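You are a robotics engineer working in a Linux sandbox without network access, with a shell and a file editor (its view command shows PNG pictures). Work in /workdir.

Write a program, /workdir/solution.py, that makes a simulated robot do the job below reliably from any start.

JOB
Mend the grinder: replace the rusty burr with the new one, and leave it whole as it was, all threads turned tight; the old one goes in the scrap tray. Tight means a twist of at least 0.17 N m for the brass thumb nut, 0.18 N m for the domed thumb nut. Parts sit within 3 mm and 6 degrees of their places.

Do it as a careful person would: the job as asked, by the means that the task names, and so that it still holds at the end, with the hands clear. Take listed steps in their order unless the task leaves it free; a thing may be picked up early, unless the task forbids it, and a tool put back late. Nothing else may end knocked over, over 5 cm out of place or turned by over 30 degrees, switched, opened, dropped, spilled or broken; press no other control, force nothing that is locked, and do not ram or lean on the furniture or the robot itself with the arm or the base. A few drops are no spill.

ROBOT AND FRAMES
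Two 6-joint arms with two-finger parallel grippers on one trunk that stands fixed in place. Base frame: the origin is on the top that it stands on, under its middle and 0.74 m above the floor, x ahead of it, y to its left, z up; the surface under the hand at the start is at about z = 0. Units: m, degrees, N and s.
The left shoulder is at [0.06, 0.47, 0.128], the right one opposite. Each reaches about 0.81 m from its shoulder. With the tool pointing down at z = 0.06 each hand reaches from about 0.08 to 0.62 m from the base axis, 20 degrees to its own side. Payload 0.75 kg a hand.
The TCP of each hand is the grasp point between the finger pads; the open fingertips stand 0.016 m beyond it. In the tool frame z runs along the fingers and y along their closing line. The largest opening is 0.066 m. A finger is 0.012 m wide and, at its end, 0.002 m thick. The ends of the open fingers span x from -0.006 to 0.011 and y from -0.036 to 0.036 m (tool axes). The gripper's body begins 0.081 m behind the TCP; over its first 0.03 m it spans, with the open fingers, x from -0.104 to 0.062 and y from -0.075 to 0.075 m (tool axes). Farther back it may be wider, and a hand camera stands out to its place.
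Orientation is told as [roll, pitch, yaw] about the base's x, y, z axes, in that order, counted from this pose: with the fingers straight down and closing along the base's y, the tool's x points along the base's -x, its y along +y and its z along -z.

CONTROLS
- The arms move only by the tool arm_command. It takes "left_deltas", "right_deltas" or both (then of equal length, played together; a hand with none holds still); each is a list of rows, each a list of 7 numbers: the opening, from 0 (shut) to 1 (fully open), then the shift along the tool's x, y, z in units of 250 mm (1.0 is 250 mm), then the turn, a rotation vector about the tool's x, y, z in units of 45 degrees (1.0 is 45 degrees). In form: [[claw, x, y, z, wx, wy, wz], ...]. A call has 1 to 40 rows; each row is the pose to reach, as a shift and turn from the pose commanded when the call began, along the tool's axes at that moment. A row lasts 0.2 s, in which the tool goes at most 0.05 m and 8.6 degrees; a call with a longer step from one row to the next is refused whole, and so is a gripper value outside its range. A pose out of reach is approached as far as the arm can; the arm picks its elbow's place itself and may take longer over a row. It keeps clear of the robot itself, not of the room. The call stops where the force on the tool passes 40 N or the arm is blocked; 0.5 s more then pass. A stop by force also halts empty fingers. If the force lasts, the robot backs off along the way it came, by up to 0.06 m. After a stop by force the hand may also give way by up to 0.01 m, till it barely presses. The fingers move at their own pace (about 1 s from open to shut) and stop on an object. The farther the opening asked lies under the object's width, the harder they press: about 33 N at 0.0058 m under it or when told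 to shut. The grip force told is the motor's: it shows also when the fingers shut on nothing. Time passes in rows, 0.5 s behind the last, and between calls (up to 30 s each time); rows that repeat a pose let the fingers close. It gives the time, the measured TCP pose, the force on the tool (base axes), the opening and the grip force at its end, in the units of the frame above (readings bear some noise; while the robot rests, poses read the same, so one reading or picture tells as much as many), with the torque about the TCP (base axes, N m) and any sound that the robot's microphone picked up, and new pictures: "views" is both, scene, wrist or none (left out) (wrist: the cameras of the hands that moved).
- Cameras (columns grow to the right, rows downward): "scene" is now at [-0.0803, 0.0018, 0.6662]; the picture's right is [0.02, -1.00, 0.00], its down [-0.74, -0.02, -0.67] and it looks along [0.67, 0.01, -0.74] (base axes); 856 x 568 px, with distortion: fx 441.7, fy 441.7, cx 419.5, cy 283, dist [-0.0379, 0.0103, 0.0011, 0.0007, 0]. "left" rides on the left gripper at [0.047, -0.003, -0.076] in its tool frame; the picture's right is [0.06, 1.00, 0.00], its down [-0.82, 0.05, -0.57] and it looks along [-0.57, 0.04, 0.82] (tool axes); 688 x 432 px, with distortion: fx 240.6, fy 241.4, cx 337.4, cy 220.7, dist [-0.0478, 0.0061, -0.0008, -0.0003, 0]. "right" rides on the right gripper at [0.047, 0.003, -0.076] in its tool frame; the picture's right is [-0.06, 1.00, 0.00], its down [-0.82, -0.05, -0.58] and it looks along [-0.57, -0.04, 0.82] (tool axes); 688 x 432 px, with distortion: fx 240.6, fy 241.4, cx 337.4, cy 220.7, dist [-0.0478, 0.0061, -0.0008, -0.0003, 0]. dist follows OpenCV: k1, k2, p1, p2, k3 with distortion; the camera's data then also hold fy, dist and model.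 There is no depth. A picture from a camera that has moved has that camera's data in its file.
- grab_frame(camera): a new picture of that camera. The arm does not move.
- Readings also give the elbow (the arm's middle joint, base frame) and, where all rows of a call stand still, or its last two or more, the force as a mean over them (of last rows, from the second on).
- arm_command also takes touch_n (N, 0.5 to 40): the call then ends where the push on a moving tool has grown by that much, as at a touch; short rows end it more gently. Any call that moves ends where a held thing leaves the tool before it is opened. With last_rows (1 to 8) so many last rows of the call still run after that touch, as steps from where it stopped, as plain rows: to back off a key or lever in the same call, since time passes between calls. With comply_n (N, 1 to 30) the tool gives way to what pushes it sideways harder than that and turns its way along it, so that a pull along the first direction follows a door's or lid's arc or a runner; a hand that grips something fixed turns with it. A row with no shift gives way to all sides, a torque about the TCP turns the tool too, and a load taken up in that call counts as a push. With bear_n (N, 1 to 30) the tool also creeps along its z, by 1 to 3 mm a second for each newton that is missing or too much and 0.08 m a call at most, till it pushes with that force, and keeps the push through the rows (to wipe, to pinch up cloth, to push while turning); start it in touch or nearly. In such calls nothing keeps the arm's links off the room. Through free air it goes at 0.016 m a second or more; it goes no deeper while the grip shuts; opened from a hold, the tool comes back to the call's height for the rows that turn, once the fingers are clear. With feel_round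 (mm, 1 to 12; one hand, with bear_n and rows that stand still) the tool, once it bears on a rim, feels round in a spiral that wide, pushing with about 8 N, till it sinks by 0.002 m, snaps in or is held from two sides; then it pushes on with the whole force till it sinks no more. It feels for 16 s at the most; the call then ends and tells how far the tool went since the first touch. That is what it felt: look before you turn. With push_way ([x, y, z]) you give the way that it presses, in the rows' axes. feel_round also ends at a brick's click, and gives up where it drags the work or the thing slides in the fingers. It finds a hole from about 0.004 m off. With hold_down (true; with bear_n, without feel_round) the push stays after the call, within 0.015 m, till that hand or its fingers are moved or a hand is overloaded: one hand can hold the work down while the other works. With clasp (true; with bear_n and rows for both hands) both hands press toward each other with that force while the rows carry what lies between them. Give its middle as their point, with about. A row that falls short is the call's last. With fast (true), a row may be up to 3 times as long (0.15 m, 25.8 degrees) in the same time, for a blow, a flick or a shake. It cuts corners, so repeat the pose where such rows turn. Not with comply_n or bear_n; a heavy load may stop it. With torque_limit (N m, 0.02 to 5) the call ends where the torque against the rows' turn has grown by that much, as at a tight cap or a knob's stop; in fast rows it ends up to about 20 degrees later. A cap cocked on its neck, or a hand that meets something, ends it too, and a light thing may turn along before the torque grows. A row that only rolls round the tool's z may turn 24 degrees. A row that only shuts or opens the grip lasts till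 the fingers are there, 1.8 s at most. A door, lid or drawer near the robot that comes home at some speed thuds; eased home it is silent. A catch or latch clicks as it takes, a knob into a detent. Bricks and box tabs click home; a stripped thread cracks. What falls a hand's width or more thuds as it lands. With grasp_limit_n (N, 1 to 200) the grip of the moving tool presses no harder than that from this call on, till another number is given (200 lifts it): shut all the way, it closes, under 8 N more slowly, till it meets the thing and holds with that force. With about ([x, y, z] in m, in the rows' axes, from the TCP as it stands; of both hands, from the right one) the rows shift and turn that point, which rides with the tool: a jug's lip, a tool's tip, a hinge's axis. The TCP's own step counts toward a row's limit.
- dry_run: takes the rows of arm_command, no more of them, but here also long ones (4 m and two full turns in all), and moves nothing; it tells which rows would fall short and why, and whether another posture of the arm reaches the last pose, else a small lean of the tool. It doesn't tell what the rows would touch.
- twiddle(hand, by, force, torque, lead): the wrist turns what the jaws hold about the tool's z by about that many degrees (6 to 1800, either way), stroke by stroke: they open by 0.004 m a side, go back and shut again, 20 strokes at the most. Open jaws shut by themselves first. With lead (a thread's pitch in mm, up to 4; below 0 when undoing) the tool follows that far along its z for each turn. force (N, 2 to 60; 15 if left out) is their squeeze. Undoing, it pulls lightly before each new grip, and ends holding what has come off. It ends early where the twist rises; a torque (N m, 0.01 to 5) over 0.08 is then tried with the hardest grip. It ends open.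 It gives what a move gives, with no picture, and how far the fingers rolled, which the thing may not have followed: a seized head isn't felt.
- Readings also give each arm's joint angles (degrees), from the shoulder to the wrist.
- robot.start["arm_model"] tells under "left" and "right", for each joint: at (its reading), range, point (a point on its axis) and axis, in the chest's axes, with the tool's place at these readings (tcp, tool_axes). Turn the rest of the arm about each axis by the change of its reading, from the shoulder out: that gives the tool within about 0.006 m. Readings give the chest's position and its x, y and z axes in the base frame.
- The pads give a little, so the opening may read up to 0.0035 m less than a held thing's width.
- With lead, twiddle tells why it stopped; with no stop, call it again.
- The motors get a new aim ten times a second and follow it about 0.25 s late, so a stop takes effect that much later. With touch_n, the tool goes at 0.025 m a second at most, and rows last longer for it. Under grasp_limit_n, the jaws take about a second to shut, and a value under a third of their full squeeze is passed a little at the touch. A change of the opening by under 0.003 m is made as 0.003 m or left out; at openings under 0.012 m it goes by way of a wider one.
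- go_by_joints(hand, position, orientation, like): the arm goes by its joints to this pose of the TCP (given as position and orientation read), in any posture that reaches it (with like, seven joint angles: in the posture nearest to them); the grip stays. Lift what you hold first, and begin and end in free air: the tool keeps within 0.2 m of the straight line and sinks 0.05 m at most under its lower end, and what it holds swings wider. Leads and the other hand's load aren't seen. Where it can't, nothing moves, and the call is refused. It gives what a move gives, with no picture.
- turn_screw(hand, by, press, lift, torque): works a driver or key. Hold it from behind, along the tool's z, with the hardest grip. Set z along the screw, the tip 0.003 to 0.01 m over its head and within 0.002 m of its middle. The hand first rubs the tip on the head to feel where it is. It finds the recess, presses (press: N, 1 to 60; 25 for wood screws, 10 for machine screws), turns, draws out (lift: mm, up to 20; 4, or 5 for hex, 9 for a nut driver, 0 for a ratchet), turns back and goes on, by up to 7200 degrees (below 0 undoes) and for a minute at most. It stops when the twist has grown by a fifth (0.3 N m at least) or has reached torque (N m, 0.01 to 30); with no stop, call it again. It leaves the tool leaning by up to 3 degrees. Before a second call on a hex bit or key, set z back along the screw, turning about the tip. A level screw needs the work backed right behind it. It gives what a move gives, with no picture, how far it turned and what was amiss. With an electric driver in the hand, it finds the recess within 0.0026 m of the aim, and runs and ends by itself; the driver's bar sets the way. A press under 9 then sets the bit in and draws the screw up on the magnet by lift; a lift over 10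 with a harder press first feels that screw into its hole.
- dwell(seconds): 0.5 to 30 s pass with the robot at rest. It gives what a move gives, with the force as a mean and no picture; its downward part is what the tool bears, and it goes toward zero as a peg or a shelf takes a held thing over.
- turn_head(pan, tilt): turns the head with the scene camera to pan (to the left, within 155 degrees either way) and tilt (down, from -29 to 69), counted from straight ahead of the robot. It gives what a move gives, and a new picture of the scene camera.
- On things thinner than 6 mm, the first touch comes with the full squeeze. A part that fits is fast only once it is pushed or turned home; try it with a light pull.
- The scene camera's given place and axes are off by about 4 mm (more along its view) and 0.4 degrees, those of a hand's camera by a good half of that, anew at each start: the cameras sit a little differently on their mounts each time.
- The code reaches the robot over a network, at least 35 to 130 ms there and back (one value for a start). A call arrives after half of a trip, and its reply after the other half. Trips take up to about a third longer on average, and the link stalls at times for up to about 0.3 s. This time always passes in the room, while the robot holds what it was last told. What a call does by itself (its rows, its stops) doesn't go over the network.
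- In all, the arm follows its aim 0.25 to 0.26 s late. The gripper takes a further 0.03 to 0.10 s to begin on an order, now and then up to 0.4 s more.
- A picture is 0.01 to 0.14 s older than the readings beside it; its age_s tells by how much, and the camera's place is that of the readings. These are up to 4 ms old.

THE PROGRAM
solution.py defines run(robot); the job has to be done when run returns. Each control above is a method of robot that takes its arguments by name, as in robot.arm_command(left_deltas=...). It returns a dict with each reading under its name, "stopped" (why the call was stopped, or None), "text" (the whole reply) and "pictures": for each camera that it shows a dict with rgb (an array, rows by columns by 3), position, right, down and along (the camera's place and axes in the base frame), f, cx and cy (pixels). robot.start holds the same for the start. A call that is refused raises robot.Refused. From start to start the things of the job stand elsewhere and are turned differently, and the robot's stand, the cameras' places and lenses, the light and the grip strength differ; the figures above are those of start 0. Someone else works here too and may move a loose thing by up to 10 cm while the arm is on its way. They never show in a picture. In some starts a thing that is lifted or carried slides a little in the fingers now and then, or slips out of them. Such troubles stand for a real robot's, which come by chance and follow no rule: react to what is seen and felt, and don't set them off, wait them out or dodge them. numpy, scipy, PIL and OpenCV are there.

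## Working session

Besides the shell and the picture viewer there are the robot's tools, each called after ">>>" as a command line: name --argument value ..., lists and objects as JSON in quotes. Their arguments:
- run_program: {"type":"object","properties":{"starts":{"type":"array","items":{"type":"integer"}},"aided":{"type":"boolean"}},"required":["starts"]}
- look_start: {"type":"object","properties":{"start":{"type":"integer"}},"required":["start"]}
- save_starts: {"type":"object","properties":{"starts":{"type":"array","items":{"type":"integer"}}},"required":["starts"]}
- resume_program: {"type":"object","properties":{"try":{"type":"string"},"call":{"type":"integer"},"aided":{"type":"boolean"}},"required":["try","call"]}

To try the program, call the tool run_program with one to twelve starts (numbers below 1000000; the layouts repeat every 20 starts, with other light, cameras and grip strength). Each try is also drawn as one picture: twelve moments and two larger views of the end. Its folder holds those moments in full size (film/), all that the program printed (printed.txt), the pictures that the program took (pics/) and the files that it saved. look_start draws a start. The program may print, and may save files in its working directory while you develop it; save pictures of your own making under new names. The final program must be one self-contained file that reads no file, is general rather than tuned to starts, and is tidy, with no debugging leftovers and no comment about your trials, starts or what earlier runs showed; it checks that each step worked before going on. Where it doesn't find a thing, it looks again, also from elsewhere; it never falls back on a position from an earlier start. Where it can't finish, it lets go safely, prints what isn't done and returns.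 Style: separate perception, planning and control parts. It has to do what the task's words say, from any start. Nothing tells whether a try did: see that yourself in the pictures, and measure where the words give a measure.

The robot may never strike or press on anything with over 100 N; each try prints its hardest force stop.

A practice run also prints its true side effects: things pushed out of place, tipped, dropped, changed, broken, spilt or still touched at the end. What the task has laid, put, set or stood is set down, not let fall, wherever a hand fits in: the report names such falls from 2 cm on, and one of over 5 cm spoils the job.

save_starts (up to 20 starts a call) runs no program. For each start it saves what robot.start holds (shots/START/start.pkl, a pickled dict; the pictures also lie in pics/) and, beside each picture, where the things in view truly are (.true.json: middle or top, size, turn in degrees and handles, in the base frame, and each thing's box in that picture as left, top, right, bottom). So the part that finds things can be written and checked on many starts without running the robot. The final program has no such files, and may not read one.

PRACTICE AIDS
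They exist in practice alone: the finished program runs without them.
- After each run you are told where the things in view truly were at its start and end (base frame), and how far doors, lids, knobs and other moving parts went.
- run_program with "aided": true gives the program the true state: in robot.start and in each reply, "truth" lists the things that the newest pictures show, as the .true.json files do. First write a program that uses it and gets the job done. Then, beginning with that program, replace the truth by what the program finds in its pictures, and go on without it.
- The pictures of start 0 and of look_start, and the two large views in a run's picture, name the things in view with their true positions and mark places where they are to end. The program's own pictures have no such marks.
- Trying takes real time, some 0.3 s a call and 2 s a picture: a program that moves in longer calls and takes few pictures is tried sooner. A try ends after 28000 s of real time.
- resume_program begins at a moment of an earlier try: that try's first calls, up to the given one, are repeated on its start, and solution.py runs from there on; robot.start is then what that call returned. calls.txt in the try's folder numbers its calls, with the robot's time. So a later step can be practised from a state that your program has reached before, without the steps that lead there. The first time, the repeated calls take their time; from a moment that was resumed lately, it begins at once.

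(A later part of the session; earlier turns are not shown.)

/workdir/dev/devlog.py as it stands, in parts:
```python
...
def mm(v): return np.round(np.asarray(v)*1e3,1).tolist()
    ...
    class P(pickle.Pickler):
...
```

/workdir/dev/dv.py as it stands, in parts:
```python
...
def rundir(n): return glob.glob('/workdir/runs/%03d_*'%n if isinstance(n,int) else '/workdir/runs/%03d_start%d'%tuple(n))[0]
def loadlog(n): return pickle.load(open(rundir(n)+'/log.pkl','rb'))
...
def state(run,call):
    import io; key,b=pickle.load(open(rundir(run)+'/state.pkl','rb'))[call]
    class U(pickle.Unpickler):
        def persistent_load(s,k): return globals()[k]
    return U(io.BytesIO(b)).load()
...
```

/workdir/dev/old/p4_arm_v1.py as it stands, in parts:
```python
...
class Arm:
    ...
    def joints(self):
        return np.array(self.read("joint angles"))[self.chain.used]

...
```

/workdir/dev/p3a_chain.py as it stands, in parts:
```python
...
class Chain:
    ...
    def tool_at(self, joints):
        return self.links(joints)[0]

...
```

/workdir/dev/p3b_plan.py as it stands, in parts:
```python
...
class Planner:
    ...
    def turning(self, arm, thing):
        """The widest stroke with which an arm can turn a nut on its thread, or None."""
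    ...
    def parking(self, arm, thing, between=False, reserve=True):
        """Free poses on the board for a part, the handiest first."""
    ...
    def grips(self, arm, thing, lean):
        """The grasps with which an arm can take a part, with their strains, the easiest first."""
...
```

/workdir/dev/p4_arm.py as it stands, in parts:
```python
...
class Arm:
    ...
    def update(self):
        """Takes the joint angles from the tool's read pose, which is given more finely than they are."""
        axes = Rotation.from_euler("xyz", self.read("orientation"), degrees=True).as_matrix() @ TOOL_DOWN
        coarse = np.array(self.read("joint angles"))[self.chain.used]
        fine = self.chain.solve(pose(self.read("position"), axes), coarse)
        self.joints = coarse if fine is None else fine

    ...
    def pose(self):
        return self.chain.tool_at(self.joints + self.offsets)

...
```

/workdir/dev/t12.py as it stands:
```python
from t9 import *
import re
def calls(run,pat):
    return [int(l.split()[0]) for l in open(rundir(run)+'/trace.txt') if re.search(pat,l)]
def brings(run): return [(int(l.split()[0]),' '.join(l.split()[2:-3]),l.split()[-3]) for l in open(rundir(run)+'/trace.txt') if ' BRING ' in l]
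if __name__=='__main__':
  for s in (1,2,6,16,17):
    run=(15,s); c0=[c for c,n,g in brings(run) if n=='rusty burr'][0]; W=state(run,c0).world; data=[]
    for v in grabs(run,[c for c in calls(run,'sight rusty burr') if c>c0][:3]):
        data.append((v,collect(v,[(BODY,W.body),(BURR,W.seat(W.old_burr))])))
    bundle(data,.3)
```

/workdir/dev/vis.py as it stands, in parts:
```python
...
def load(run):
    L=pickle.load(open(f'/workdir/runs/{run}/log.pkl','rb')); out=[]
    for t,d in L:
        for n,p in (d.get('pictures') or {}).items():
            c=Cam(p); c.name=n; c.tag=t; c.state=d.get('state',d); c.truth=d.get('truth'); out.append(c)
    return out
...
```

View /workdir/pics/z.png

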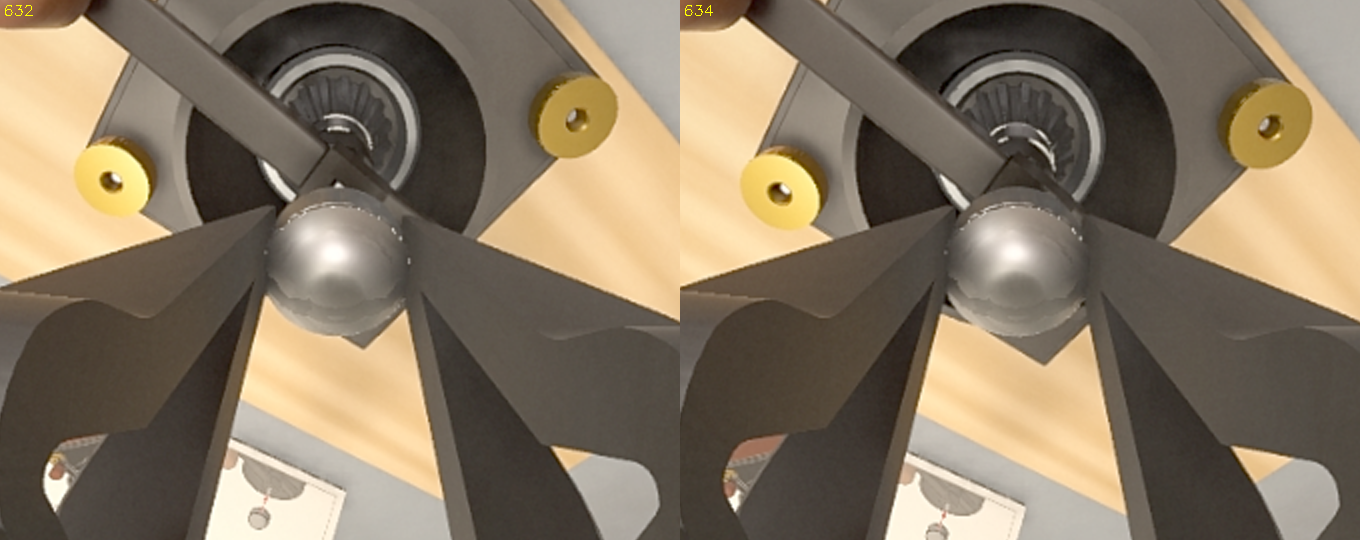

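```bash
cd /workdir; grep -h ">>" runs/01[3-6]*/trace.txt | sed -E 's/^[0-9]+ +//; s/[0-9]+/N/g' | cut -c1-110 | sort | uniq -c | sort -rn | head -20; tail -n 400 runs/016_start5/trace.txt | grep -B45 Traceback | sed -E 's/ +/ /g; s/, /,/g' | cut -c1-130
```

```text
     41 >> right hand out of reach, approached as far as the arm can: row N (row N: joint N at its end (N is at the sh
     11 >> stopped in row N (left hand): the torque grew by the amount asked; the commanded pose is now the measured o
      4 >> stopped in row N (left hand): the held thing left the tool; the commanded pose is now the measured one
      3 >> stopped in row N (right hand): the torque grew by the amount asked; the commanded pose is now the measured 
      1 >> stops so far: N, the hardest at N N | stopped in row N (left hand): the force on the tool passed its limit 
      1 >> stopped in row N (right hand): the held thing left the tool; the commanded pose is now the measured one
      1 >> heard: thud | stopped in row N (left hand): the held thing left the tool; the commanded pose is now the mea
496 fix [0.5,0.1,-0.0] [0.0,0.1,0.4] 0.82 131
496 sight rear brass nut True 0.82/56#0 [-0.1,-0.5,4.3] TRUE d=[3,3,0] tilt 0 yaw -37.0
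498 roll 18 75.0 p [351.1,1.0,127.5] F [5.9,10.1,0.5] Tz -0.03 w 34.3/0 yaw 174
499 fix [0.4,0.8,-0.3] [0.1,-0.0,-0.0] 0.42 78
499 sight rear brass nut True 0.83/60#0 [-1.0,-1.0,3.9] TRUE d=[3,3,1] tilt 0 yaw 100.0
501 roll 18 75.0 p [351.8,1.5,126.4] F [-2.3,-3.9,-3.0] Tz -0.01 w 34.3/0 yaw 173
502 fix [0.3,0.6,0.1] [0.1,-0.0,0.2] 0.55 100
502 sight rear brass nut True 0.83/60#0 [-0.6,-0.7,3.0] TRUE d=[4,4,0] tilt 0 yaw -116.0
506 roll 18 75.0 p [353.8,2.8,122.4] F [3.6,6.9,1.4] Tz -0.01 w 35.0/0 yaw 173
507 fix [0.3,-0.1,0.2] [0.1,0.1,0.3] 0.80 146
507 sight rear brass nut True 0.86/62#0 [-0.0,-0.2,2.4] TRUE d=[4,4,0] tilt 0 yaw 30.0
511 roll 18 75.0 p [352.0,1.3,122.4] F [1.8,3.9,2.3] Tz -0.02 w 34.3/0 yaw 173
512 fix [0.5,0.4,-0.2] [0.1,-0.0,0.2] 0.83 154
512 sight rear brass nut True 0.82/59#0 [0.1,-0.2,1.9] TRUE d=[4,4,0] tilt 0 yaw -175.0
513 roll 18 75.0 p [354.4,0.6,117.0] F [4.1,5.2,3.3] Tz 0.0 w 35.0/0 yaw 173
514 fix [-0.1,0.4,-0.1] [0.1,0.0,0.1] 0.84 150
514 sight rear brass nut True 0.82/59#0 [0.0,-0.1,1.0] TRUE d=[4,4,0] tilt 0 yaw -28.0
518 roll 3 75.0 p [352.9,2.5,119.5] F [0.8,1.6,0.4] Tz 0.05 w 24.8/33 yaw 99
520 roll 2 -74.8748725504795 p [354.1,1.6,120.2] F [-2.2,-3.7,-0.7] Tz -0.01 w 34.7/0 yaw 173
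521 roll 3 75.0 p [352.8,1.4,119.8] F [-3.1,-5.3,0.3] Tz 0.03 w 23.1/33 yaw 98
523 roll 2 -75.07824797655121 p [354.5,0.4,119.9] F [-0.6,-0.6,-0.2] Tz 0.0 w 34.3/0 yaw 173
524 roll 3 75.0 p [353.5,0.6,119.5] F [3.1,4.2,4.3] Tz 0.02 w 24.1/33 yaw 98
526 roll 2 -75.08432639032014 p [355.4,1.4,124.1] F [2.5,4.3,2.2] Tz -0.02 w 34.3/0 yaw 173
527 fix [-0.0,-0.1,-0.2] [-0.1,0.0,0.1] 0.78 145
527 sight rear brass nut True 0.83/60#0 [0.1,-0.2,0.4] TRUE d=[4,4,0] tilt 0 yaw 109.0
532 roll 3 75.0 p [349.3,2.1,118.9] F [-4.9,-5.9,-9.0] Tz 0.06 w 23.1/33 yaw 99
534 roll 2 -74.70627347346368 p [350.4,0.4,118.2] F [-0.6,0.1,-2.8] Tz 0.0 w 34.3/0 yaw 173
535 roll 3 75.0 p [349.9,-1.4,120.6] F [1.4,1.4,-0.4] Tz 0.02 w 24.8/33 yaw 98
537 roll 2 -74.99719213043892 p [351.1,0.3,120.7] F [0.2,-1.3,-2.1] Tz 0.0 w 34.7/0 yaw 173
538 >> stopped in row 5 (right hand): the torque grew by the amount asked; the commanded pose is now the measured one
538 roll 3 75.0 p [353.0,-3.4,120.5] F [-4.8,-7.7,0.1] Tz -0.13 w 23.1/32 yaw 153
539 roll 3 2.0 p [352.9,-3.3,120.4] F [-2.6,-4.5,-1.0] Tz 0.12 w 23.1/33 yaw 153
540 roll 3 2.0 p [352.9,-3.3,120.4] F [-2.7,-3.4,0.1] Tz 0.15 w 23.1/32 yaw 151
541 roll 3 2.0 p [352.7,-3.4,120.5] F [-5.0,-8.1,-0.2] Tz 0.12 w 23.1/33 yaw 149
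542 roll 3 2.0 p [352.8,-3.4,120.5] F [-1.5,-2.9,-0.4] Tz 0.23 w 23.1/33 yaw 148
543 roll 3 2.0 p [353.0,-3.6,120.5] F [-1.6,-2.4,1.7] Tz 0.26 w 23.1/33 yaw 146
544 roll 3 2.0 p [353.0,-3.6,120.5] F [0.8,0.3,3.9] Tz 0.27 w 23.1/33 yaw 144
545 roll 3 2.0 p [353.1,-3.7,120.5] F [-1.4,-1.8,2.1] Tz 0.27 w 23.1/33 yaw 142
546 roll 3 2.0 p [353.1,-3.8,120.5] F [-1.8,-4.3,0.3] Tz 0.29 w 23.1/33 yaw 140
547 roll 3 2.0 p [353.1,-3.7,120.5] F [-3.1,-6.8,0.1] Tz 0.26 w 23.1/33 yaw 138
548 roll 3 2.0 p [353.0,-3.7,120.5] F [-2.7,-5.7,0.1] Tz 0.34 w 23.1/33 yaw 136
549 roll 3 2.0 p [353.1,-4.0,120.5] F [-0.8,-4.3,0.0] Tz 0.36 w 23.1/33 yaw 134
551 move miss [0.1,0.6,-5.5] p [353.6,-2.5,136.5] F [-5.8,-9.6,-2.6] Tz -0.02 w 34.3/0
552 fix [1.6,1.5,0.2] [0.4,-0.2,-0.2] 0.49 75
552 sight rear brass nut False 0.14/10#0 [0.1,-0.2,0.4] TRUE d=[7,8,0] tilt 0 yaw -44.0
552 Traceback (most recent call last):
```

```bash
cd /workdir; grep -B22 -m1 "FIND" runs/016_start13/trace.txt | sed -E 's/ +/ /g; s/, /,/g' | cut -c1-130; echo; grep -B7 Traceback runs/016_start{7,11,15,4}/trace.txt -h | sed -E 's/ +/ /g; s/, /,/g' | cut -c1-150
```

```text
24 fix [-0.1,0.1,-0.1] [-0.0,0.1,0.0] 0.87 167
24 sight domed nut True 0.94/75#0 [0.2,0.2,1.2] TRUE d=[7,-5,0] tilt 0 yaw -94.0
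25 roll 12 -180.0 p [301.8,4.8,182.1] F [3.0,-7.7,2.1] Tz 0.03 w 37.2/0 yaw -152
26 fix [0.0,-0.2,0.1] [-0.0,0.0,0.0] 0.88 169
26 sight domed nut True 0.91/73#0 [0.2,0.2,2.2] TRUE d=[7,-5,0] tilt 0 yaw -105.0
27 roll 12 -180.0 p [301.4,4.2,182.5] F [0.8,-1.6,-1.1] Tz 0.0 w 37.0/0 yaw -152
28 fix [0.1,0.0,-0.0] [0.0,-0.0,0.0] 0.88 168
28 sight domed nut True 0.84/67#0 [0.2,0.2,3.2] TRUE d=[7,-5,0] tilt 0 yaw -108.0
30 roll 12 -180.0 p [303.4,4.4,190.0] F [1.4,-5.5,2.8] Tz 0.0 w 37.0/0 yaw -153
31 fix [0.1,-0.0,-0.1] [-0.0,0.0,-0.0] 0.90 174
31 sight domed nut True 0.91/73#0 [0.3,0.1,4.2] TRUE d=[7,-5,0] tilt 0 yaw -114.0
34 roll 12 -180.0 p [303.1,2.3,181.5] F [-0.9,0.1,-0.3] Tz 0.0 w 37.2/0 yaw -152
35 fix [-0.0,0.3,0.2] [0.0,0.0,-0.0] 0.89 165
35 sight domed nut True 0.89/63#0 [0.3,0.1,5.2] TRUE d=[7,-5,0] tilt 0 yaw -111.0
38 roll 12 -180.0 p [301.9,5.1,191.7] F [4.5,-10.1,1.9] Tz 0.02 w 37.0/0 yaw -152
39 fix [-0.0,-0.2,-0.3] [0.0,-0.0,0.0] 0.89 177
39 sight domed nut True 0.95/76#0 [0.2,0.1,6.1] TRUE d=[7,-5,0] tilt 0 yaw -112.0
44 roll 6 -180.0 p [302.4,3.9,191.0] F [0.2,-2.0,-0.8] Tz 0.03 w 37.5/0 yaw -152
45 fix [0.3,0.0,0.3] [-0.0,0.0,0.0] 0.89 174
45 sight domed nut False 0.19/15#0 [0.2,0.1,6.6] TRUE d=[30,-1,58] tilt 79 yaw 82.0 at [0.272,0.006,0.122]
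46 fix [0.0,-0.0,0.0] [0.0,0.0,0.0] 0.89 174
46 sight domed nut False 0.21/17#0 [0.2,0.1,6.6] TRUE d=[30,-1,58] tilt 79 yaw 82.0 at [0.272,0.006,0.122]
46 FIND domed nut [302.0,4.7,169.6] t 120.7

74 sight crank True 0.71/86#0 [-0.3,0.1,1.5] [8.0,0.0,1.0] TRUE d=[-1,-2,1] tilt 10 yaw -89.0
75 move miss [0.6,-0.1,-2.6] p [294.7,58.7,171.3] F [2.9,-6.0,1.6] Tz 0.0 w 29.3/0
76 fix [-0.1,-0.3,0.1] [0.0,-0.0,0.0] 0.91 134
76 sight crank True 0.72/86#0 [-0.3,0.1,1.4] [9.0,-0.0,1.0] TRUE d=[-1,-2,0] tilt 10 yaw -89.0
78 move miss [-0.4,-0.3,-0.1] p [293.8,58.4,199.5] F [-3.0,3.9,-2.8] Tz 0.03 w 17.7/33
79 move miss [-0.5,-0.2,0.6] p [293.7,58.5,204.7] F [-2.9,4.7,-2.7] Tz 0.02 w 17.7/33
80 load 0.79/81#0 H [0.7,-0.0,16.4] rel [-0.9,0.6,37.2] [9.3,0.4,0.9] TRUE d=[-1,-1,0] tilt 9 yaw -89.0
80 Traceback (most recent call last):
--
42 roll 6 -180.0 p [295.6,65.8,189.1] F [-1.3,1.7,-0.3] Tz 0.03 w 36.9/0 yaw -150
43 fix [-0.1,-0.1,-0.2] [0.0,0.0,-0.0] 0.91 173
43 sight domed nut True 0.88/70#0 [0.6,-0.0,6.3] TRUE d=[-1,6,0] tilt 0 yaw 65.0
45 roll 3 -180.0 p [292.1,66.4,186.1] F [3.9,-5.9,-0.2] Tz -0.02 w 25.4/33 yaw 29
47 pull True p [292.1,66.7,190.4] F [-1.5,3.5,-3.5] Tz 0.0 w 25.4/33
48 move miss [-0.5,0.6,1.5] p [291.6,67.3,203.3] F [-3.4,5.2,-3.9] Tz -0.02 w 25.4/33
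49 load 0.85/39#1 H [-0.7,0.2,16.4] rel [-1.7,1.6,23.9] [-3.1,0.7,-179.5] TRUE d=[-2,6,1] tilt 0 yaw -110.0
49 Traceback (most recent call last):
--
220 fix [-0.1,0.1,-0.1] [-0.0,0.0,-0.0] 0.87 81
220 sight rear brass nut True 0.76/52#0 [0.0,0.1,6.3] TRUE d=[3,5,0] tilt 0 yaw -95.0
223 roll 6 -75.0 p [354.0,8.7,121.7] F [-3.4,6.8,-2.5] Tz -0.01 w 34.7/0 yaw -82
224 roll 3 -75.0 p [354.0,8.0,121.6] F [3.7,-6.2,6.1] Tz 0.02 w 25.0/34 yaw -8
227 pull True p [353.8,8.6,129.1] F [-4.9,7.8,-3.8] Tz -0.01 w 25.0/33
228 move miss [-0.1,0.0,4.1] p [353.7,8.6,142.1] F [-2.3,2.9,-0.7] Tz 0.05 w 25.0/33
229 load 0.73/33#1 H [-0.8,0.0,14.3] rel [0.1,0.5,26.8] [0.1,-0.4,75.0] TRUE d=[3,5,1] tilt 1 yaw 60.0
229 Traceback (most recent call last):
--
418 lowered 0.7 p [294.8,64.7,148.3] F [1.1,-1.9,8.3] Tz 0.0 w 20.1/32
419 fix [-0.2,-1.5,-0.3] [-0.2,-0.1,0.0] 0.93 74
419 load 0.69/81#1 H [-0.0,-0.1,50.6] rel [0.4,-0.5,0.5] [0.3,0.2,0.7] TRUE d=[0,4,0] tilt 0 yaw -90.0
422 move miss [-0.2,-0.7,4.7] p [294.3,62.5,187.7] F [1.1,-1.4,-3.1] Tz -0.01 w 31.0/0
423 fix [0.3,0.7,0.1] [0.0,0.0,-0.0] 0.64 141
423 sight hopper True 0.71/116#0 [0.4,-0.6,0.4] [0.0,0.0,1.0] TRUE d=[0,4,0] tilt 0 yaw -90.0
423 BRING rear brass nut seat t 671.4
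423 Traceback (most recent call last):
```

```bash
cd /workdir/dev; cat > t19.py <<'E'
from t12 import *
w=state((16,4),423); W=w.world; P=w.planner
for t in W.things: print(t.name,t.seated,None if t.frame is None else mm(t.frame[:3,3]))
print(mm(W.body[:3,3]),[a.offsets.round(1) for a in w.arms])
t=W.nuts[1]
for a in w.arms:
    print(a.side,P.turning(a,t),[(l,[round(s,1) for s,g in P.grips(a,t,l)]) for l in (0,10,-10,20,-20,30)])
    print(len(P.parking(a,t,True)))
E
python3 t19.py; grep -E "BRING|TAKE|sight rear" ../runs/016_start4/trace.txt | sed -n '/BRING rear/,/BRING hopper/p' | tail -3 | cut -c1-150
cat > t20.py <<'E'
from t12 import *
rows=[]
for s in (3,4,5,7,8,9,10,11,12,13,14,15):
    run=(16,s); L=loadlog(run); w=state(run,min(pickle.load(open(rundir(run)+'/state.pkl','rb'))))
    cmd={}; prev={}
    for a,k,d,n in L:
        if a!='arm_command': continue
        for arm in w.arms:
            sd=arm.side
            if sd+'_deltas' not in k: continue
            w.rig.reading.update(d); arm.update(); q=arm.joints.copy()
            R=np.array(k[sd+'_deltas'])
            if len(R)>=6 and np.abs(R[:,1:6]).max()==0 and np.ptp(R[:,0])>0 and sd in prev:
                rows.append(np.r_[s,sd=='left',q-prev[sd][0],prev[sd][1],d[sd+'_wrist_force'],(arm.chain.tool_at(q)-arm.chain.tool_at(prev[sd][0]))[:3,3]*1e3,np.linalg.norm(arm.pose[:2,3]-arm.chain.shoulder)])
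            prev[sd]=(q,d[sd+'_wrist_force'])
rows=np.array(rows); print(len(rows))
dq=rows[:,2:8]; F0=rows[:,8:11]; F1=rows[:,11:14]; dp=rows[:,14:17]
print('dq std',dq.std(0),'mean',dq.mean(0)); print('dp',dp.mean(0),dp.std(0))
sg=np.where(rows[:,1]>0,-1,1)
rad=lambda F:F[:,0]*.55+F[:,1]*.83*sg
for y,name in ((dp[:,2],'dz'),(rad(dp),'dr')):
    A=np.c_[rad(F0),F0[:,2],np.ones(len(y))]; c=np.linalg.lstsq(A,y,rcond=None)[0]; print(name,c,y.std(),(y-A@c).std())
print(rad(F0).mean(),rad(F0).std(),rad(F1).mean(),rad(F1).std(),F0[:,2].mean(),F1[:,2].mean())
E
python3 t20.py
```

```text
domed nut False [259.8, 219.9, 11.7]
crank False [440.6, 238.9, 14.3]
front brass nut False [420.1, 299.6, 13.9]
rear brass nut False [400.1, 359.5, 9.4]
hopper True [294.5, 63.3, 97.4]
rusty burr False [288.3, -361.6, 6.6]
new burr True [294.1, 63.6, 96.6]
[294.1, 63.9, 12.0] [array([-0. , -1.3,  1.8,  0.3, -1.2,  1.9]), array([ 0.8,  1.2, -1.4, -1.5,  0.1, -0.3])]
left Turning(first=np.float64(-7.663787591338519), sweep=75.0, strain=np.float64(0.58680646840007)) [(0, []), (10, []), (-10, []), (20, []), (-20, []), (30, [])]
18
right Turning(first=np.float64(173.53492801196788), sweep=75.0, strain=np.float64(12.097292212957402)) [(0, []), (10, []), (-10, []), (20, []), (-20, []), (30, [])]
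18
256     sight rear brass nut True 0.83/60#0 [400.1, 359.5, 9.4]  TRUE d=[-12, 5, -3] tilt 0 yaw 22.0
256 BRING hopper aside t 499.2
423 BRING rear brass nut seat t 671.4
325
dq std [0.1291 0.3072 0.4527 0.1369 0.3189 0.2729] mean [-0.0141  0.0011 -0.0523  0.0098  0.0323  0.1106]
dp [ 0.1194 -0.0351  0.2554] [1.1207 1.1174 2.0853]
dz [ 0.2772 -1.1208 -0.3406] 2.0852727322826907 1.6663598977370977
dr [-0.086  -0.2667  0.041 ] 1.2391413692806224 0.9758562975949778
0.6496984615384614 5.087861989676767 0.5787538461538462 3.787523746483646 -0.3710769230769231 -0.2572307692307692
```

```bash
cd /workdir/dev; cat > t21.py <<'E'
from t12 import *
for f in sorted(glob.glob('/workdir/runs/01[0-6]_*')):
    try: L=pickle.load(open(f+'/log.pkl','rb'))
    except Exception as e: continue
    last={}; out=[]; names=set()
    for l in L:
        if len(l)<4: continue
        a,k,d,n=l
        for t in (d.get('truth') or []):
            nm=t['name']; names.add(nm)
            if nm in('brass thumb nut','domed thumb nut','crank','iron hopper','rusty burr'): continue
            c=np.array(t['centre'])
            if nm in last and np.linalg.norm(c-last[nm][0])>.008 and (nm!='burr' or max(c[2],last[nm][0][2])<.035): out.append((nm,last[nm][1],n,mm(c-last[nm][0])))
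            last[nm]=(c,n)
    print(os.path.basename(f),L[-1][-1],out[:4])
print(names)
E
python3 t21.py; grep -c FIND ../runs/01[56]*/trace.txt | grep -v ":0"; grep -h "FIND" ../runs/01[56]*/trace.txt | cut -c1-100
```

```text
010_start25 {'stopped': None, 'text': "t: 124.0\nleft_position: [0.2612, 0.1031, 0.2446]\nleft_orientation: [-1.2, 2.6, -45.4]\nleft_wrist_force: [-1.1, 1.2, -3.3]\nleft_mean force: [-0.69, 1.11, -2.75]\nleft_ft_torque: [-0.11, -0.07, -0.02]\nleft_grip_width: 0.066\nleft_grip_force: 0.0\nleft_joint angles: [60.4, 13.6, 0.0, 69.0, 1.9, 99.6, 15.3]\nleft_elbow: [0.1241, 0.3579, 0.4062]\nright_position: [0.3003, -0.4008, 0.2985]\nright_orientation: [0.3, 0.5, 0.0]\nright_wrist_force: [3.4, 0.9, 2.9]\nright_mean force: [3.3, 1.27, 2.78]\nright_ft_torque: [-0.09, 0.13, -0.02]\nright_grip_width: 0.066\nright_grip_force: 0.0\nright_joint angles: [15.7, -18.9, 0.0, 96.0, 0.5, 103.4, 15.8]\nright_elbow: [0.0212, -0.481, 0.4311]\nleft joints allow a turn about the tool's z of: [190.0, -160.0]\nchest position: [-0.0, -0.0001, 0.1281]\nchest axes: [[1.0, 0.0, 0.0], [0.0, 1.0, 0.0], [0.0, 0.0, 1.0]]\nhead pan, tilt: [-5.2, 56.7]", 't': 124.0, 'left_position': [0.2612, 0.1031, 0.2446], 'left_orientation': [-1.2, 2.6, -45.4], 'left_wrist_force': [-1.1, 1.2, -3.3], 'left_mean force': [-0.69, 1.11, -2.75], 'left_ft_torque': [-0.11, -0.07, -0.02], 'left_grip_width': 0.066, 'left_grip_force': 0.0, 'left_joint angles': [60.4, 13.6, 0.0, 69.0, 1.9, 99.6, 15.3], 'left_elbow': [0.1241, 0.3579, 0.4062], 'right_position': [0.3003, -0.4008, 0.2985], 'right_orientation': [0.3, 0.5, 0.0], 'right_wrist_force': [3.4, 0.9, 2.9], 'right_mean force': [3.3, 1.27, 2.78], 'right_ft_torque': [-0.09, 0.13, -0.02], 'right_grip_width': 0.066, 'right_grip_force': 0.0, 'right_joint angles':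 [15.7, -18.9, 0.0, 96.0, 0.5, 103.4, 15.8], 'right_elbow': [0.0212, -0.481, 0.4311], "left joints allow a turn about the tool's z of": [190.0, -160.0], 'chest position': [-0.0, -0.0001, 0.1281], 'chest axes': [[1.0, 0.0, 0.0], [0.0, 1.0, 0.0], [0.0, 0.0, 1.0]], 'head pan, tilt': [-5.2, 56.7]} []
010_start4 {'stopped': None, 'text': "t: 120.4\nleft_position: [0.2606, 0.1031, 0.2449]\nleft_orientation: [-1.3, 2.5, -45.4]\nleft_wrist_force: [-0.6, 2.2, -3.0]\nleft_mean force: [-1.01, 2.2, -2.99]\nleft_ft_torque: [-0.13, -0.07, -0.02]\nleft_grip_width: 0.066\nleft_grip_force: 0.0\nleft_joint angles: [60.4, 13.5, 0.0, 69.2, 1.9, 99.4, 15.3]\nleft_elbow: [0.123, 0.3592, 0.4061]\nright_position: [0.2999, -0.403, 0.2989]\nright_orientation: [0.5, 0.6, -0.1]\nright_wrist_force: [3.2, 0.5, 2.8]\nright_mean force: [3.05, 1.23, 2.52]\nright_ft_torque: [-0.1, 0.09, -0.03]\nright_grip_width: 0.066\nright_grip_force: 0.0\nright_joint angles: [15.1, -19.1, 0.0, 96.1, 0.6, 103.4, 15.3]\nright_elbow: [0.02, -0.481, 0.4311]\nleft joints allow a turn about the tool's z of: [190.0, -160.0]\nchest position: [-0.0001, -0.0, 0.1279]\nchest axes: [[1.0, 0.0, 0.0], [0.0, 1.0, 0.0], [0.0, 0.0, 1.0]]\nhead pan, tilt: [-3.5, 52.3]", 't': 120.4, 'left_position': [0.2606, 0.1031, 0.2449], 'left_orientation': [-1.3, 2.5, -45.4], 'left_wrist_force': [-0.6, 2.2, -3.0], 'left_mean force': [-1.01, 2.2, -2.99], 'left_ft_torque': [-0.13, -0.07, -0.02], 'left_grip_width': 0.066, 'left_grip_force': 0.0, 'left_joint angles': [60.4, 13.5, 0.0, 69.2, 1.9, 99.4, 15.3], 'left_elbow': [0.123, 0.3592, 0.4061], 'right_position': [0.2999, -0.403, 0.2989], 'right_orientation': [0.5, 0.6, -0.1], 'right_wrist_force': [3.2, 0.5, 2.8], 'right_mean force': [3.05, 1.23, 2.52], 'right_ft_torque': [-0.1, 0.09, -0.03], 'right_grip_width':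 0.066, 'right_grip_force': 0.0, 'right_joint angles': [15.1, -19.1, 0.0, 96.1, 0.6, 103.4, 15.3], 'right_elbow': [0.02, -0.481, 0.4311], "left joints allow a turn about the tool's z of": [190.0, -160.0], 'chest position': [-0.0001, -0.0, 0.1279], 'chest axes': [[1.0, 0.0, 0.0], [0.0, 1.0, 0.0], [0.0, 0.0, 1.0]], 'head pan, tilt': [-3.5, 52.3]} []
011_start25 {'stopped': None, 'text': "t: 199.7\nleft_position: [0.249, 0.4188, 0.2778]\nleft_orientation: [-0.6, 0.3, -0.1]\nleft_wrist_force: [-2.3, 1.1, -3.5]\nleft_ft_torque: [-0.02, -0.11, 0.0]\nleft_grip_width: 0.066\nleft_grip_force: 0.0\nleft_joint angles: [14.4, -29.8, 0.0, 108.3, 0.7, 101.7, 14.4]\nleft_elbow: [-0.0339, 0.494, 0.4179]\nright_position: [0.2908, 0.0827, 0.2289]\nright_orientation: [-0.1, -30.0, 59.9]\nright_wrist_force: [1.1, 3.1, 2.2]\nright_ft_torque: [-0.08, 0.1, -0.01]\nright_grip_width: 0.066\nright_grip_force: 0.0\nright_joint angles: [68.8, 30.6, 0.0, 50.6, -4.8, 69.2, 9.4]\nright_elbow: [0.134, -0.28, 0.3561]\nright joints allow a turn about the tool's z of: [160.0, -180.0]\nchest position: [-0.0, -0.0001, 0.1281]\nchest axes: [[1.0, 0.0, 0.0], [0.0, 1.0, 0.0], [0.0, 0.0, 1.0]]\nhead pan, tilt: [-5.2, 56.7]", 't': 199.7, 'left_position': [0.249, 0.4188, 0.2778], 'left_orientation': [-0.6, 0.3, -0.1], 'left_wrist_force': [-2.3, 1.1, -3.5], 'left_ft_torque': [-0.02, -0.11, 0.0], 'left_grip_width': 0.066, 'left_grip_force': 0.0, 'left_joint angles': [14.4, -29.8, 0.0, 108.3, 0.7, 101.7, 14.4], 'left_elbow': [-0.0339, 0.494, 0.4179], 'right_position': [0.2908, 0.0827, 0.2289], 'right_orientation': [-0.1, -30.0, 59.9], 'right_wrist_force': [1.1, 3.1, 2.2], 'right_ft_torque': [-0.08, 0.1, -0.01], 'right_grip_width': 0.066, 'right_grip_force': 0.0, 'right_joint angles': [68.8, 30.6, 0.0, 50.6, -4.8, 69.2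, 9.4], 'right_elbow': [0.134, -0.28, 0.3561], "right joints allow a turn about the tool's z of": [160.0, -180.0], 'chest position': [-0.0, -0.0001, 0.1281], 'chest axes': [[1.0, 0.0, 0.0], [0.0, 1.0, 0.0], [0.0, 0.0, 1.0]], 'head pan, tilt': [-5.2, 56.7]} []
011_start27 {'stopped': None, 'text': "t: 189.3\nleft_position: [0.2504, 0.42, 0.2792]\nleft_orientation: [-0.2, 0.6, 0.1]\nleft_wrist_force: [-2.0, -0.3, -1.6]\nleft_ft_torque: [-0.03, -0.14, 0.01]\nleft_grip_width: 0.0659\nleft_grip_force: 0.0\nleft_joint angles: [14.4, -29.4, 0.0, 107.8, 0.3, 102.1, 14.5]\nleft_elbow: [-0.032, 0.4942, 0.419]\nright_position: [0.2907, 0.0824, 0.2308]\nright_orientation: [0.0, -29.8, 59.7]\nright_wrist_force: [-3.1, -8.9, -3.5]\nright_ft_torque: [0.14, -0.03, 0.02]\nright_grip_width: 0.0659\nright_grip_force: 0.0\nright_joint angles: [68.8, 30.7, 0.0, 50.0, -4.8, 69.9, 9.6]\nright_elbow: [0.134, -0.2802, 0.356]\nright joints allow a turn about the tool's z of: [160.0, -180.0]\nchest position: [-0.0002, 0.0001, 0.1281]\nchest axes: [[1.0, 0.0, 0.0], [0.0, 1.0, 0.0], [0.0, 0.0, 1.0]]\nhead pan, tilt: [-15.2, 50.7]", 't': 189.3, 'left_position': [0.2504, 0.42, 0.2792], 'left_orientation': [-0.2, 0.6, 0.1], 'left_wrist_force': [-2.0, -0.3, -1.6], 'left_ft_torque': [-0.03, -0.14, 0.01], 'left_grip_width': 0.0659, 'left_grip_force': 0.0, 'left_joint angles': [14.4, -29.4, 0.0, 107.8, 0.3, 102.1, 14.5], 'left_elbow': [-0.032, 0.4942, 0.419], 'right_position': [0.2907, 0.0824, 0.2308], 'right_orientation': [0.0, -29.8, 59.7], 'right_wrist_force': [-3.1, -8.9, -3.5], 'right_ft_torque': [0.14, -0.03, 0.02], 'right_grip_width': 0.0659, 'right_grip_force': 0.0, 'right_joint angles': [68.8, 30.7, 0.0, 50.0, -4.8, 69.9, 9.6], 'right_elbow': [0.134, -0.2802, 0.356], "right joints allow a turn about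 the tool's z of": [160.0, -180.0], 'chest position': [-0.0002, 0.0001, 0.1281], 'chest axes': [[1.0, 0.0, 0.0], [0.0, 1.0, 0.0], [0.0, 0.0, 1.0]], 'head pan, tilt': [-15.2, 50.7]} []
011_start4 {'stopped': None, 'text': "t: 199.9\nleft_position: [0.2486, 0.4203, 0.2796]\nleft_orientation: [-0.2, 0.3, 0.1]\nleft_wrist_force: [-2.6, -0.6, -3.5]\nleft_ft_torque: [-0.07, -0.12, -0.01]\nleft_grip_width: 0.066\nleft_grip_force: 0.0\nleft_joint angles: [14.4, -29.9, 0.0, 108.0, 0.3, 102.1, 14.5]\nleft_elbow: [-0.0349, 0.494, 0.4182]\nright_position: [0.2904, 0.0827, 0.2299]\nright_orientation: [0.0, -30.0, 60.0]\nright_wrist_force: [-2.7, -8.0, -3.4]\nright_ft_torque: [0.04, -0.02, 0.02]\nright_grip_width: 0.066\nright_grip_force: 0.1\nright_joint angles: [68.8, 30.5, 0.0, 50.6, -4.7, 69.3, 9.3]\nright_elbow: [0.1329, -0.2801, 0.3559]\nright joints allow a turn about the tool's z of: [160.0, -180.0]\nchest position: [-0.0001, -0.0, 0.1279]\nchest axes: [[1.0, 0.0, 0.0], [0.0, 1.0, 0.0], [0.0, 0.0, 1.0]]\nhead pan, tilt: [-3.5, 52.3]", 't': 199.9, 'left_position': [0.2486, 0.4203, 0.2796], 'left_orientation': [-0.2, 0.3, 0.1], 'left_wrist_force': [-2.6, -0.6, -3.5], 'left_ft_torque': [-0.07, -0.12, -0.01], 'left_grip_width': 0.066, 'left_grip_force': 0.0, 'left_joint angles': [14.4, -29.9, 0.0, 108.0, 0.3, 102.1, 14.5], 'left_elbow': [-0.0349, 0.494, 0.4182], 'right_position': [0.2904, 0.0827, 0.2299], 'right_orientation': [0.0, -30.0, 60.0], 'right_wrist_force': [-2.7, -8.0, -3.4], 'right_ft_torque': [0.04, -0.02, 0.02], 'right_grip_width': 0.066, 'right_grip_force': 0.1, 'right_joint angles': [68.8, 30.5, 0.0, 50.6, -4.7, 69.3, 9.3], 'right_elbow': [0.1329, -0.2801, 0.3559], "right joints allow a turn about the tool's z of": [160.0, -180.0], 'chest position': [-0.0001, -0.0,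 0.1279], 'chest axes': [[1.0, 0.0, 0.0], [0.0, 1.0, 0.0], [0.0, 0.0, 1.0]], 'head pan, tilt': [-3.5, 52.3]} []
012_start4 {'stopped': None, 'text': "t: 725.8\nleft_position: [0.2386, 0.1206, 0.1206]\nleft_orientation: [1.3, -0.3, -10.5]\nleft_wrist_force: [1.7, -2.2, -2.8]\nleft_ft_torque: [0.11, -0.02, -0.02]\nleft_grip_width: 0.0341\nleft_grip_force: 0.1\nleft_joint angles: [63.5, 9.9, 0.0, 98.1, -1.1, 72.9, 53.3]\nleft_elbow: [0.1089, 0.371, 0.413]\nright_position: [0.3005, -0.4026, 0.2994]\nright_orientation: [0.6, 0.5, 0.0]\nright_wrist_force: [-0.6, 0.4, 0.0]\nright_ft_torque: [-0.03, 0.04, -0.02]\nright_grip_width: 0.066\nright_grip_force: 0.1\nright_joint angles: [15.1, -19.0, 0.0, 96.0, 0.8, 103.4, 15.2]\nright_elbow: [0.02, -0.4808, 0.4309]\nleft joints allow a turn about the tool's z of: [220.0, -120.0]\nchest position: [-0.0001, -0.0, 0.1279]\nchest axes: [[1.0, 0.0, 0.0], [0.0, 1.0, 0.0], [0.0, 0.0, 1.0]]\nhead pan, tilt: [-3.5, 52.3]", 't': 725.8, 'left_position': [0.2386, 0.1206, 0.1206], 'left_orientation': [1.3, -0.3, -10.5], 'left_wrist_force': [1.7, -2.2, -2.8], 'left_ft_torque': [0.11, -0.02, -0.02], 'left_grip_width': 0.0341, 'left_grip_force': 0.1, 'left_joint angles': [63.5, 9.9, 0.0, 98.1, -1.1, 72.9, 53.3], 'left_elbow': [0.1089, 0.371, 0.413], 'right_position': [0.3005, -0.4026, 0.2994], 'right_orientation': [0.6, 0.5, 0.0], 'right_wrist_force': [-0.6, 0.4, 0.0], 'right_ft_torque': [-0.03, 0.04, -0.02], 'right_grip_width': 0.066, 'right_grip_force': 0.1, 'right_joint angles': [15.1, -19.0, 0.0, 96.0, 0.8, 103.4, 15.2], 'right_elbow': [0.02, -0.4808, 0.4309], "left joints allow a turn about the tool's z of": [220.0, -120.0], 'chest position': [-0.0001, -0.0, 0.1279], 'chest axes': [[1.0, 0.0, 0.0], [0.0, 1.0, 0.0], [0.0, 0.0, 1.0]], 'head pan, tilt':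 [-3.5, 52.3], 'truth': [{'name': 'grounds drawer', 'centre': [0.272, 0.062, 0.045], 'size': [0.088, 0.131, 0.04], 'yaw': -89.0, 'tilt': 0, 'foot_top_z': [0.025, 0.065]}, {'name': 'burr', 'centre': [0.296, 0.062, 0.115], 'size': [0.041, 0.041, 0.035], 'yaw': -52.0, 'tilt': 0, 'foot_top_z': [0.097, 0.132]}, {'name': 'iron hopper', 'centre': [0.295, 0.062, 0.124], 'size': [0.138, 0.138, 0.054], 'yaw': -89.0, 'tilt': 0, 'foot_top_z': [0.097, 0.151]}, {'name': 'crank', 'centre': [0.299, 0.351, 0.03], 'size': [0.105, 0.025, 0.036], 'yaw': -91.0, 'tilt': 0, 'foot_top_z': [0.012, 0.048]}, {'name': 'brass thumb nut', 'centre': [0.238, 0.118, 0.113], 'size': [0.024, 0.024, 0.016], 'yaw': -35.0, 'tilt': 0, 'foot_top_z': [0.105, 0.121]}, {'name': 'brass thumb nut', 'centre': [0.225, 0.363, 0.02], 'size': [0.024, 0.024, 0.016], 'yaw': -14.0, 'tilt': 0, 'foot_top_z': [0.012, 0.028]}, {'name': 'domed thumb nut', 'centre': [0.199, 0.192, 0.022], 'size': [0.028, 0.028, 0.02], 'yaw': -159.0, 'tilt': 0, 'foot_top_z': [0.012, 0.033]}, {'name': 'rusty burr', 'centre': [0.28, 0.231, 0.03], 'size': [0.041, 0.041, 0.035], 'yaw': -90.0, 'tilt': 0, 'foot_top_z': [0.012, 0.047]}, {'name': 'scrap', 'top': [0.28, -0.365, 0.004], 'size': [0.084, 0.104], 'yaw': -90.0}, {'name': 'coffee grinder', 'centre': [0.296, 0.062, 0.092], 'size': [0.16, 0.16, 0.16], 'yaw': -89.0, 'tilt': 0, 'foot_top_z': [0.012, 0.172]}, {'name': 'grinder parts board', 'centre': [0.355, 0.06, 0.006], 'size': [0.72, 0.32, 0.012], 'yaw': -90.0, 'tilt': 0, 'foot_top_z': [0.0, 0.012]}, {'name': 'scrap tray', 'centre': [0.28, -0.365, 0.011], 'size': [0.09, 0.11, 0.022], 'yaw': -90.0, 'tilt': 0, 'foot_top_z': [0.0, 0.022]}, {'name': 'grinder leaflet', 'centre': [0.644, 0.061, 0.133], 'size': [0.42, 0.193, 0.265], 'yaw': -92.0, 'tilt':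 0, 'foot_top_z': [0.0, 0.265]}]} []
013_start4 {'picture': {'position': array([0.2475, 0.1671, 0.1979]), 'right': array([ 0.9827, -0.1853, -0.0046]), 'down': array([-0.1504, -0.8113,  0.5648]), 'along': array([-0.1084, -0.5544, -0.8251]), 'f': 240.6, 'cx': 337.4, 'cy': 220.7, 'fy': 241.4, 'dist': array([-0.0478,  0.0061, -0.0008, -0.0003,  0.    ]), 'model': 'radial', 'age_s': 0.022, 'rgb': array([[[179, 171, 154],
        [181, 171, 155],
        [184, 175, 158],
        ...,
        [255, 255, 210],
        [255, 255, 210],
        [255, 255, 211]],

       [[181, 171, 155],
        [177, 169, 153],
        [180, 172, 156],
        ...,
        [255, 254, 208],
        [255, 255, 209],
        [254, 254, 208]],

       [[181, 170, 154],
        [177, 167, 152],
        [182, 171, 156],
        ...,
        [253, 253, 207],
        [255, 253, 208],
        [252, 253, 207]],

       ...,

       [[  5,   2,   2],
        [  8,   6,   5],
        [ 10,   7,   7],
        ...,
        [ 57,  47,  38],
        [ 56,  47,  36],
        [ 54,  49,  36]],

       [[  9,   6,   5],
        [ 10,   6,   6],
        [ 10,   8,   8],
        ...,
        [ 57,  47,  37],
        [ 56,  47,  36],
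        [ 51,  42,  31]],

       [[ 12,   8,   8],
        [ 13,   8,   9],
        [  9,   5,   6],
        ...,
        [ 54,  46,  35],
        [ 51,  44,  33],
        [ 51,  42,  35]]], shape=(432, 688, 3), dtype=uint8)}, 'truth': [{'name': 'grounds drawer', 'centre': [0.273, 0.062, 0.045], 'size': [0.088, 0.131, 0.04], 'yaw': -89.0, 'tilt': 0, 'foot_top_z': [0.025, 0.065]}, {'name': 'burr', 'centre': [0.297, 0.062, 0.115], 'size': [0.041, 0.041, 0.035], 'yaw': -53.0, 'tilt': 0, 'foot_top_z': [0.097, 0.132]}, {'name': 'iron hopper', 'centre': [0.295, 0.062, 0.124], 'size': [0.138, 0.138, 0.054], 'yaw': -89.0, 'tilt': 0, 'foot_top_z': [0.097, 0.151]}, {'name': 'crank', 'centre': [0.3, 0.351, 0.03], 'size': [0.105, 0.025, 0.036], 'yaw': -91.0, 'tilt': 0, 'foot_top_z': [0.012, 0.048]}, {'name': 'brass thumb nut', 'centre': [0.238, 0.118, 0.109], 'size': [0.024, 0.024, 0.016], 'yaw': -90.0, 'tilt': 0, 'foot_top_z': [0.101, 0.117]}, {'name': 'brass thumb nut', 'centre': [0.225, 0.363, 0.02], 'size': [0.024, 0.024, 0.016], 'yaw': -14.0, 'tilt': 0, 'foot_top_z': [0.012, 0.028]}, {'name': 'domed thumb nut', 'centre': [0.199, 0.192, 0.022], 'size': [0.028, 0.028, 0.02], 'yaw': -159.0, 'tilt': 0, 'foot_top_z': [0.012, 0.033]}, {'name': 'rusty burr', 'centre': [0.28, 0.231, 0.03], 'size': [0.041, 0.041, 0.035], 'yaw': -90.0, 'tilt': 0, 'foot_top_z': [0.012, 0.047]}, {'name': 'scrap', 'top': [0.28, -0.365, 0.004], 'size': [0.084, 0.104], 'yaw': -90.0}, {'name': 'coffee grinder', 'centre': [0.296, 0.062, 0.092], 'size': [0.16, 0.16, 0.16], 'yaw': -89.0, 'tilt': 0, 'foot_top_z': [0.012, 0.172]}, {'name': 'grinder parts board', 'centre': [0.355, 0.06, 0.006], 'size': [0.72, 0.32, 0.012], 'yaw': -90.0, 'tilt': 0, 'foot_top_z': [0.0, 0.012]}, {'name': 'scrap tray', 'centre': [0.28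, -0.365, 0.011], 'size': [0.09, 0.11, 0.022], 'yaw': -90.0, 'tilt': 0, 'foot_top_z': [0.0, 0.022]}, {'name': 'grinder leaflet', 'centre': [0.644, 0.061, 0.133], 'size': [0.42, 0.193, 0.265], 'yaw': -92.0, 'tilt': 0, 'foot_top_z': [0.0, 0.265]}], 'reading': {'stopped': None, 'text': "t: 839.2\nleft_position: [0.2399, 0.1215, 0.1205]\nleft_orientation: [-0.3, 0.7, -104.1]\nleft_wrist_force: [-3.6, 6.8, 2.7]\nleft_mean force: [-4.0, 7.34, 3.54]\nleft_ft_torque: [-1.0, -0.3, 0.84]\nleft_grip_width: 0.0242\nleft_grip_force: 32.6\nleft_joint angles: [62.8, 9.8, 0.0, 98.3, -0.3, 72.6, -41.2]\nleft_elbow: [0.11, 0.3721, 0.4137]\nright_position: [0.3005, -0.4026, 0.2994]\nright_orientation: [0.6, 0.5, 0.0]\nright_wrist_force: [0.7, 0.1, 1.3]\nright_mean force: [0.93, 0.4, 0.55]\nright_ft_torque: [-0.03, 0.05, 0.0]\nright_grip_width: 0.066\nright_grip_force: 0.1\nright_joint angles: [15.1, -19.0, 0.0, 96.0, 0.8, 103.4, 15.2]\nright_elbow: [0.02, -0.4808, 0.4309]\nleft joints allow a turn about the tool's z of: [120.0, -220.0]\nchest position: [-0.0001, -0.0, 0.1279]\nchest axes: [[1.0, 0.0, 0.0001], [0.0, 1.0, 0.0], [-0.0001, 0.0, 1.0]]\nhead pan, tilt: [-3.5, 52.3]", 't': 839.2, 'left_position': [0.2399, 0.1215, 0.1205], 'left_orientation': [-0.3, 0.7, -104.1], 'left_wrist_force': [-3.6, 6.8, 2.7], 'left_ft_torque': [-1.0, -0.3, 0.84], 'left_grip_width': 0.0242, 'left_grip_force': 32.6, 'left_joint angles': [62.8, 9.8, 0.0, 98.3, -0.3, 72.6, -41.2], 'left_elbow': [0.11, 0.3721, 0.4137], 'right_position': [0.3005, -0.4026, 0.2994], 'right_orientation': [0.6, 0.5, 0.0], 'right_wrist_force': [0.7, 0.1, 1.3], 'right_ft_torque': [-0.03, 0.05, 0.0], 'right_grip_width': 0.066, 'right_grip_force': 0.1, 'right_joint angles': [15.1, -19.0, 0.0, 96.0, 0.8, 103.4, 15.2], 'right_elbow': [0.02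, -0.4808, 0.4309], 'chest position': [-0.0001, -0.0, 0.1279], 'chest axes': [[1.0, 0.0, 0.0001], [0.0, 1.0, 0.0], [-0.0001, 0.0, 1.0]], 'head pan, tilt': [-3.5, 52.3], 'arm_model': {'left': {'at': [60.09, 15.3, 0.01, 53.98, -0.01, 111.7, 59.79], 'range': [[-175.0, 175.0], [-104.0, 70.0], [0.0, 0.0], [2.0, 178.0], [-175.0, 175.0], [-105.0, 126.0], [-175.0, 175.0]], 'point': [[0.06, 0.47, -0.048], [0.06, 0.47, 0.0], [0.06, 0.47, 0.0], [0.1281, 0.3516, 0.2737], [0.2214, 0.1894, 0.3444], [0.268, 0.1084, 0.3798], [0.2672, 0.1099, 0.2751]], 'axis': [[0.0, 0.0, -1.0], [0.8668, 0.4986, 0.0], [0.0, 0.0, 0.0], [0.8668, 0.4986, 0.0], [-0.4664, 0.8107, -0.3538], [0.8668, 0.4987, 0.0001], [0.0085, -0.0149, 0.9999]], 'slides': [False, False, False, False, False, False, False], 'tcp': [0.2664, 0.1113, 0.1801], 'tool_axes': [[-1.0, 0.0044, 0.0077], [0.0045, 0.9999, 0.0149], [-0.0077, 0.0149, -0.9999]]}, 'right': {'at': [60.13, 15.74, 0.0, 53.32, 0.06, 111.89, 59.79], 'range': [[-175.0, 175.0], [-104.0, 70.0], [0.0, 0.0], [2.0, 178.0], [-175.0, 175.0], [-105.0, 126.0], [-175.0, 175.0]], 'point': [[0.06, -0.47, -0.048], [0.06, -0.47, 0.0], [0.06, -0.47, 0.0], [0.1291, -0.3497, 0.2726], [0.2221, -0.1878, 0.3441], [0.2686, -0.1068, 0.3799], [0.2677, -0.1082, 0.2752]], 'axis': [[0.0, 0.0, 1.0], [-0.8671, 0.4981, 0.0], [0.0, 0.0, 0.0], [-0.8671, 0.4981, 0.0], [0.4651, 0.8098, 0.3575], [-0.8673, 0.4977, 0.0009], [-0.009, -0.0138, -0.9999]], 'slides': [False, False, False, False, False, False, False], 'tcp': [0.2669, -0.1095, 0.1802], 'tool_axes': [[-1.0, -0.0055, 0.0083], [-0.0056, 0.9999, -0.0138], [-0.0082, -0.0138, -0.9999]]}}, "left joints allow a turn about the tool's z of": [120.0, -220.0], 'stopped in row 10 (left hand)': 'the torque grew by the amount asked; the commanded pose is now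 the measured one', 'left_mean force': [-4.0, 7.34, 3.54], 'right_mean force': [0.93, 0.4, 0.55]}} []
014_start0 3 []
014_start1 3 []
014_start16 4 []
../runs/016_start13/trace.txt:1
../runs/016_start14/trace.txt:2
../runs/016_start3/trace.txt:1
../runs/016_start9/trace.txt:1
46 FIND domed nut [302.0, 4.7, 169.6] t 120.7
166 FIND rear brass nut [355.6, -5.9, 101.0] t 354.1
184 FIND hopper [295.2, 53.9, 120.0] t 384.8
363 FIND hopper [363.5, 279.6, 96.6] t 625.4
187 FIND rear brass nut [349.7, 2.4, 101.0] t 363.1Traceback (most recent call last):
  File "/workdir/dev/t21.py", line 12, in <module>
    c=np.array(t['centre'])
               ~^^^^^^^^^^
KeyError: 'centre'
```

```bash
cd /workdir/dev; sed -i "s/01\[0-6\]_/01[56]_/; s/c=np.array(t\['centre'\])/c=np.array(t.get('centre',t.get('top')))/; s/print(os.path.basename(f),L\[-1\]\[-1\],out\[:4\])/print(os.path.basename(f),L[-1][-1],str(out[:3])[:200])/; s/^print(names)//" t21.py; python3 t21.py 2>&1 | cut -c1-220
```

```text
015_start0 220 []
015_start1 468 []
015_start16 816 []
015_start17 436 []
015_start2 479 []
015_start6 285 []
016_start10 788 []
016_start11 49 []
016_start12 247 []
016_start13 64 []
016_start14 185 []
016_start15 229 []
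016_start3 637 []
016_start4 423 []
016_start5 552 []
016_start7 80 []
016_start8 708 []
016_start9 205 []
```

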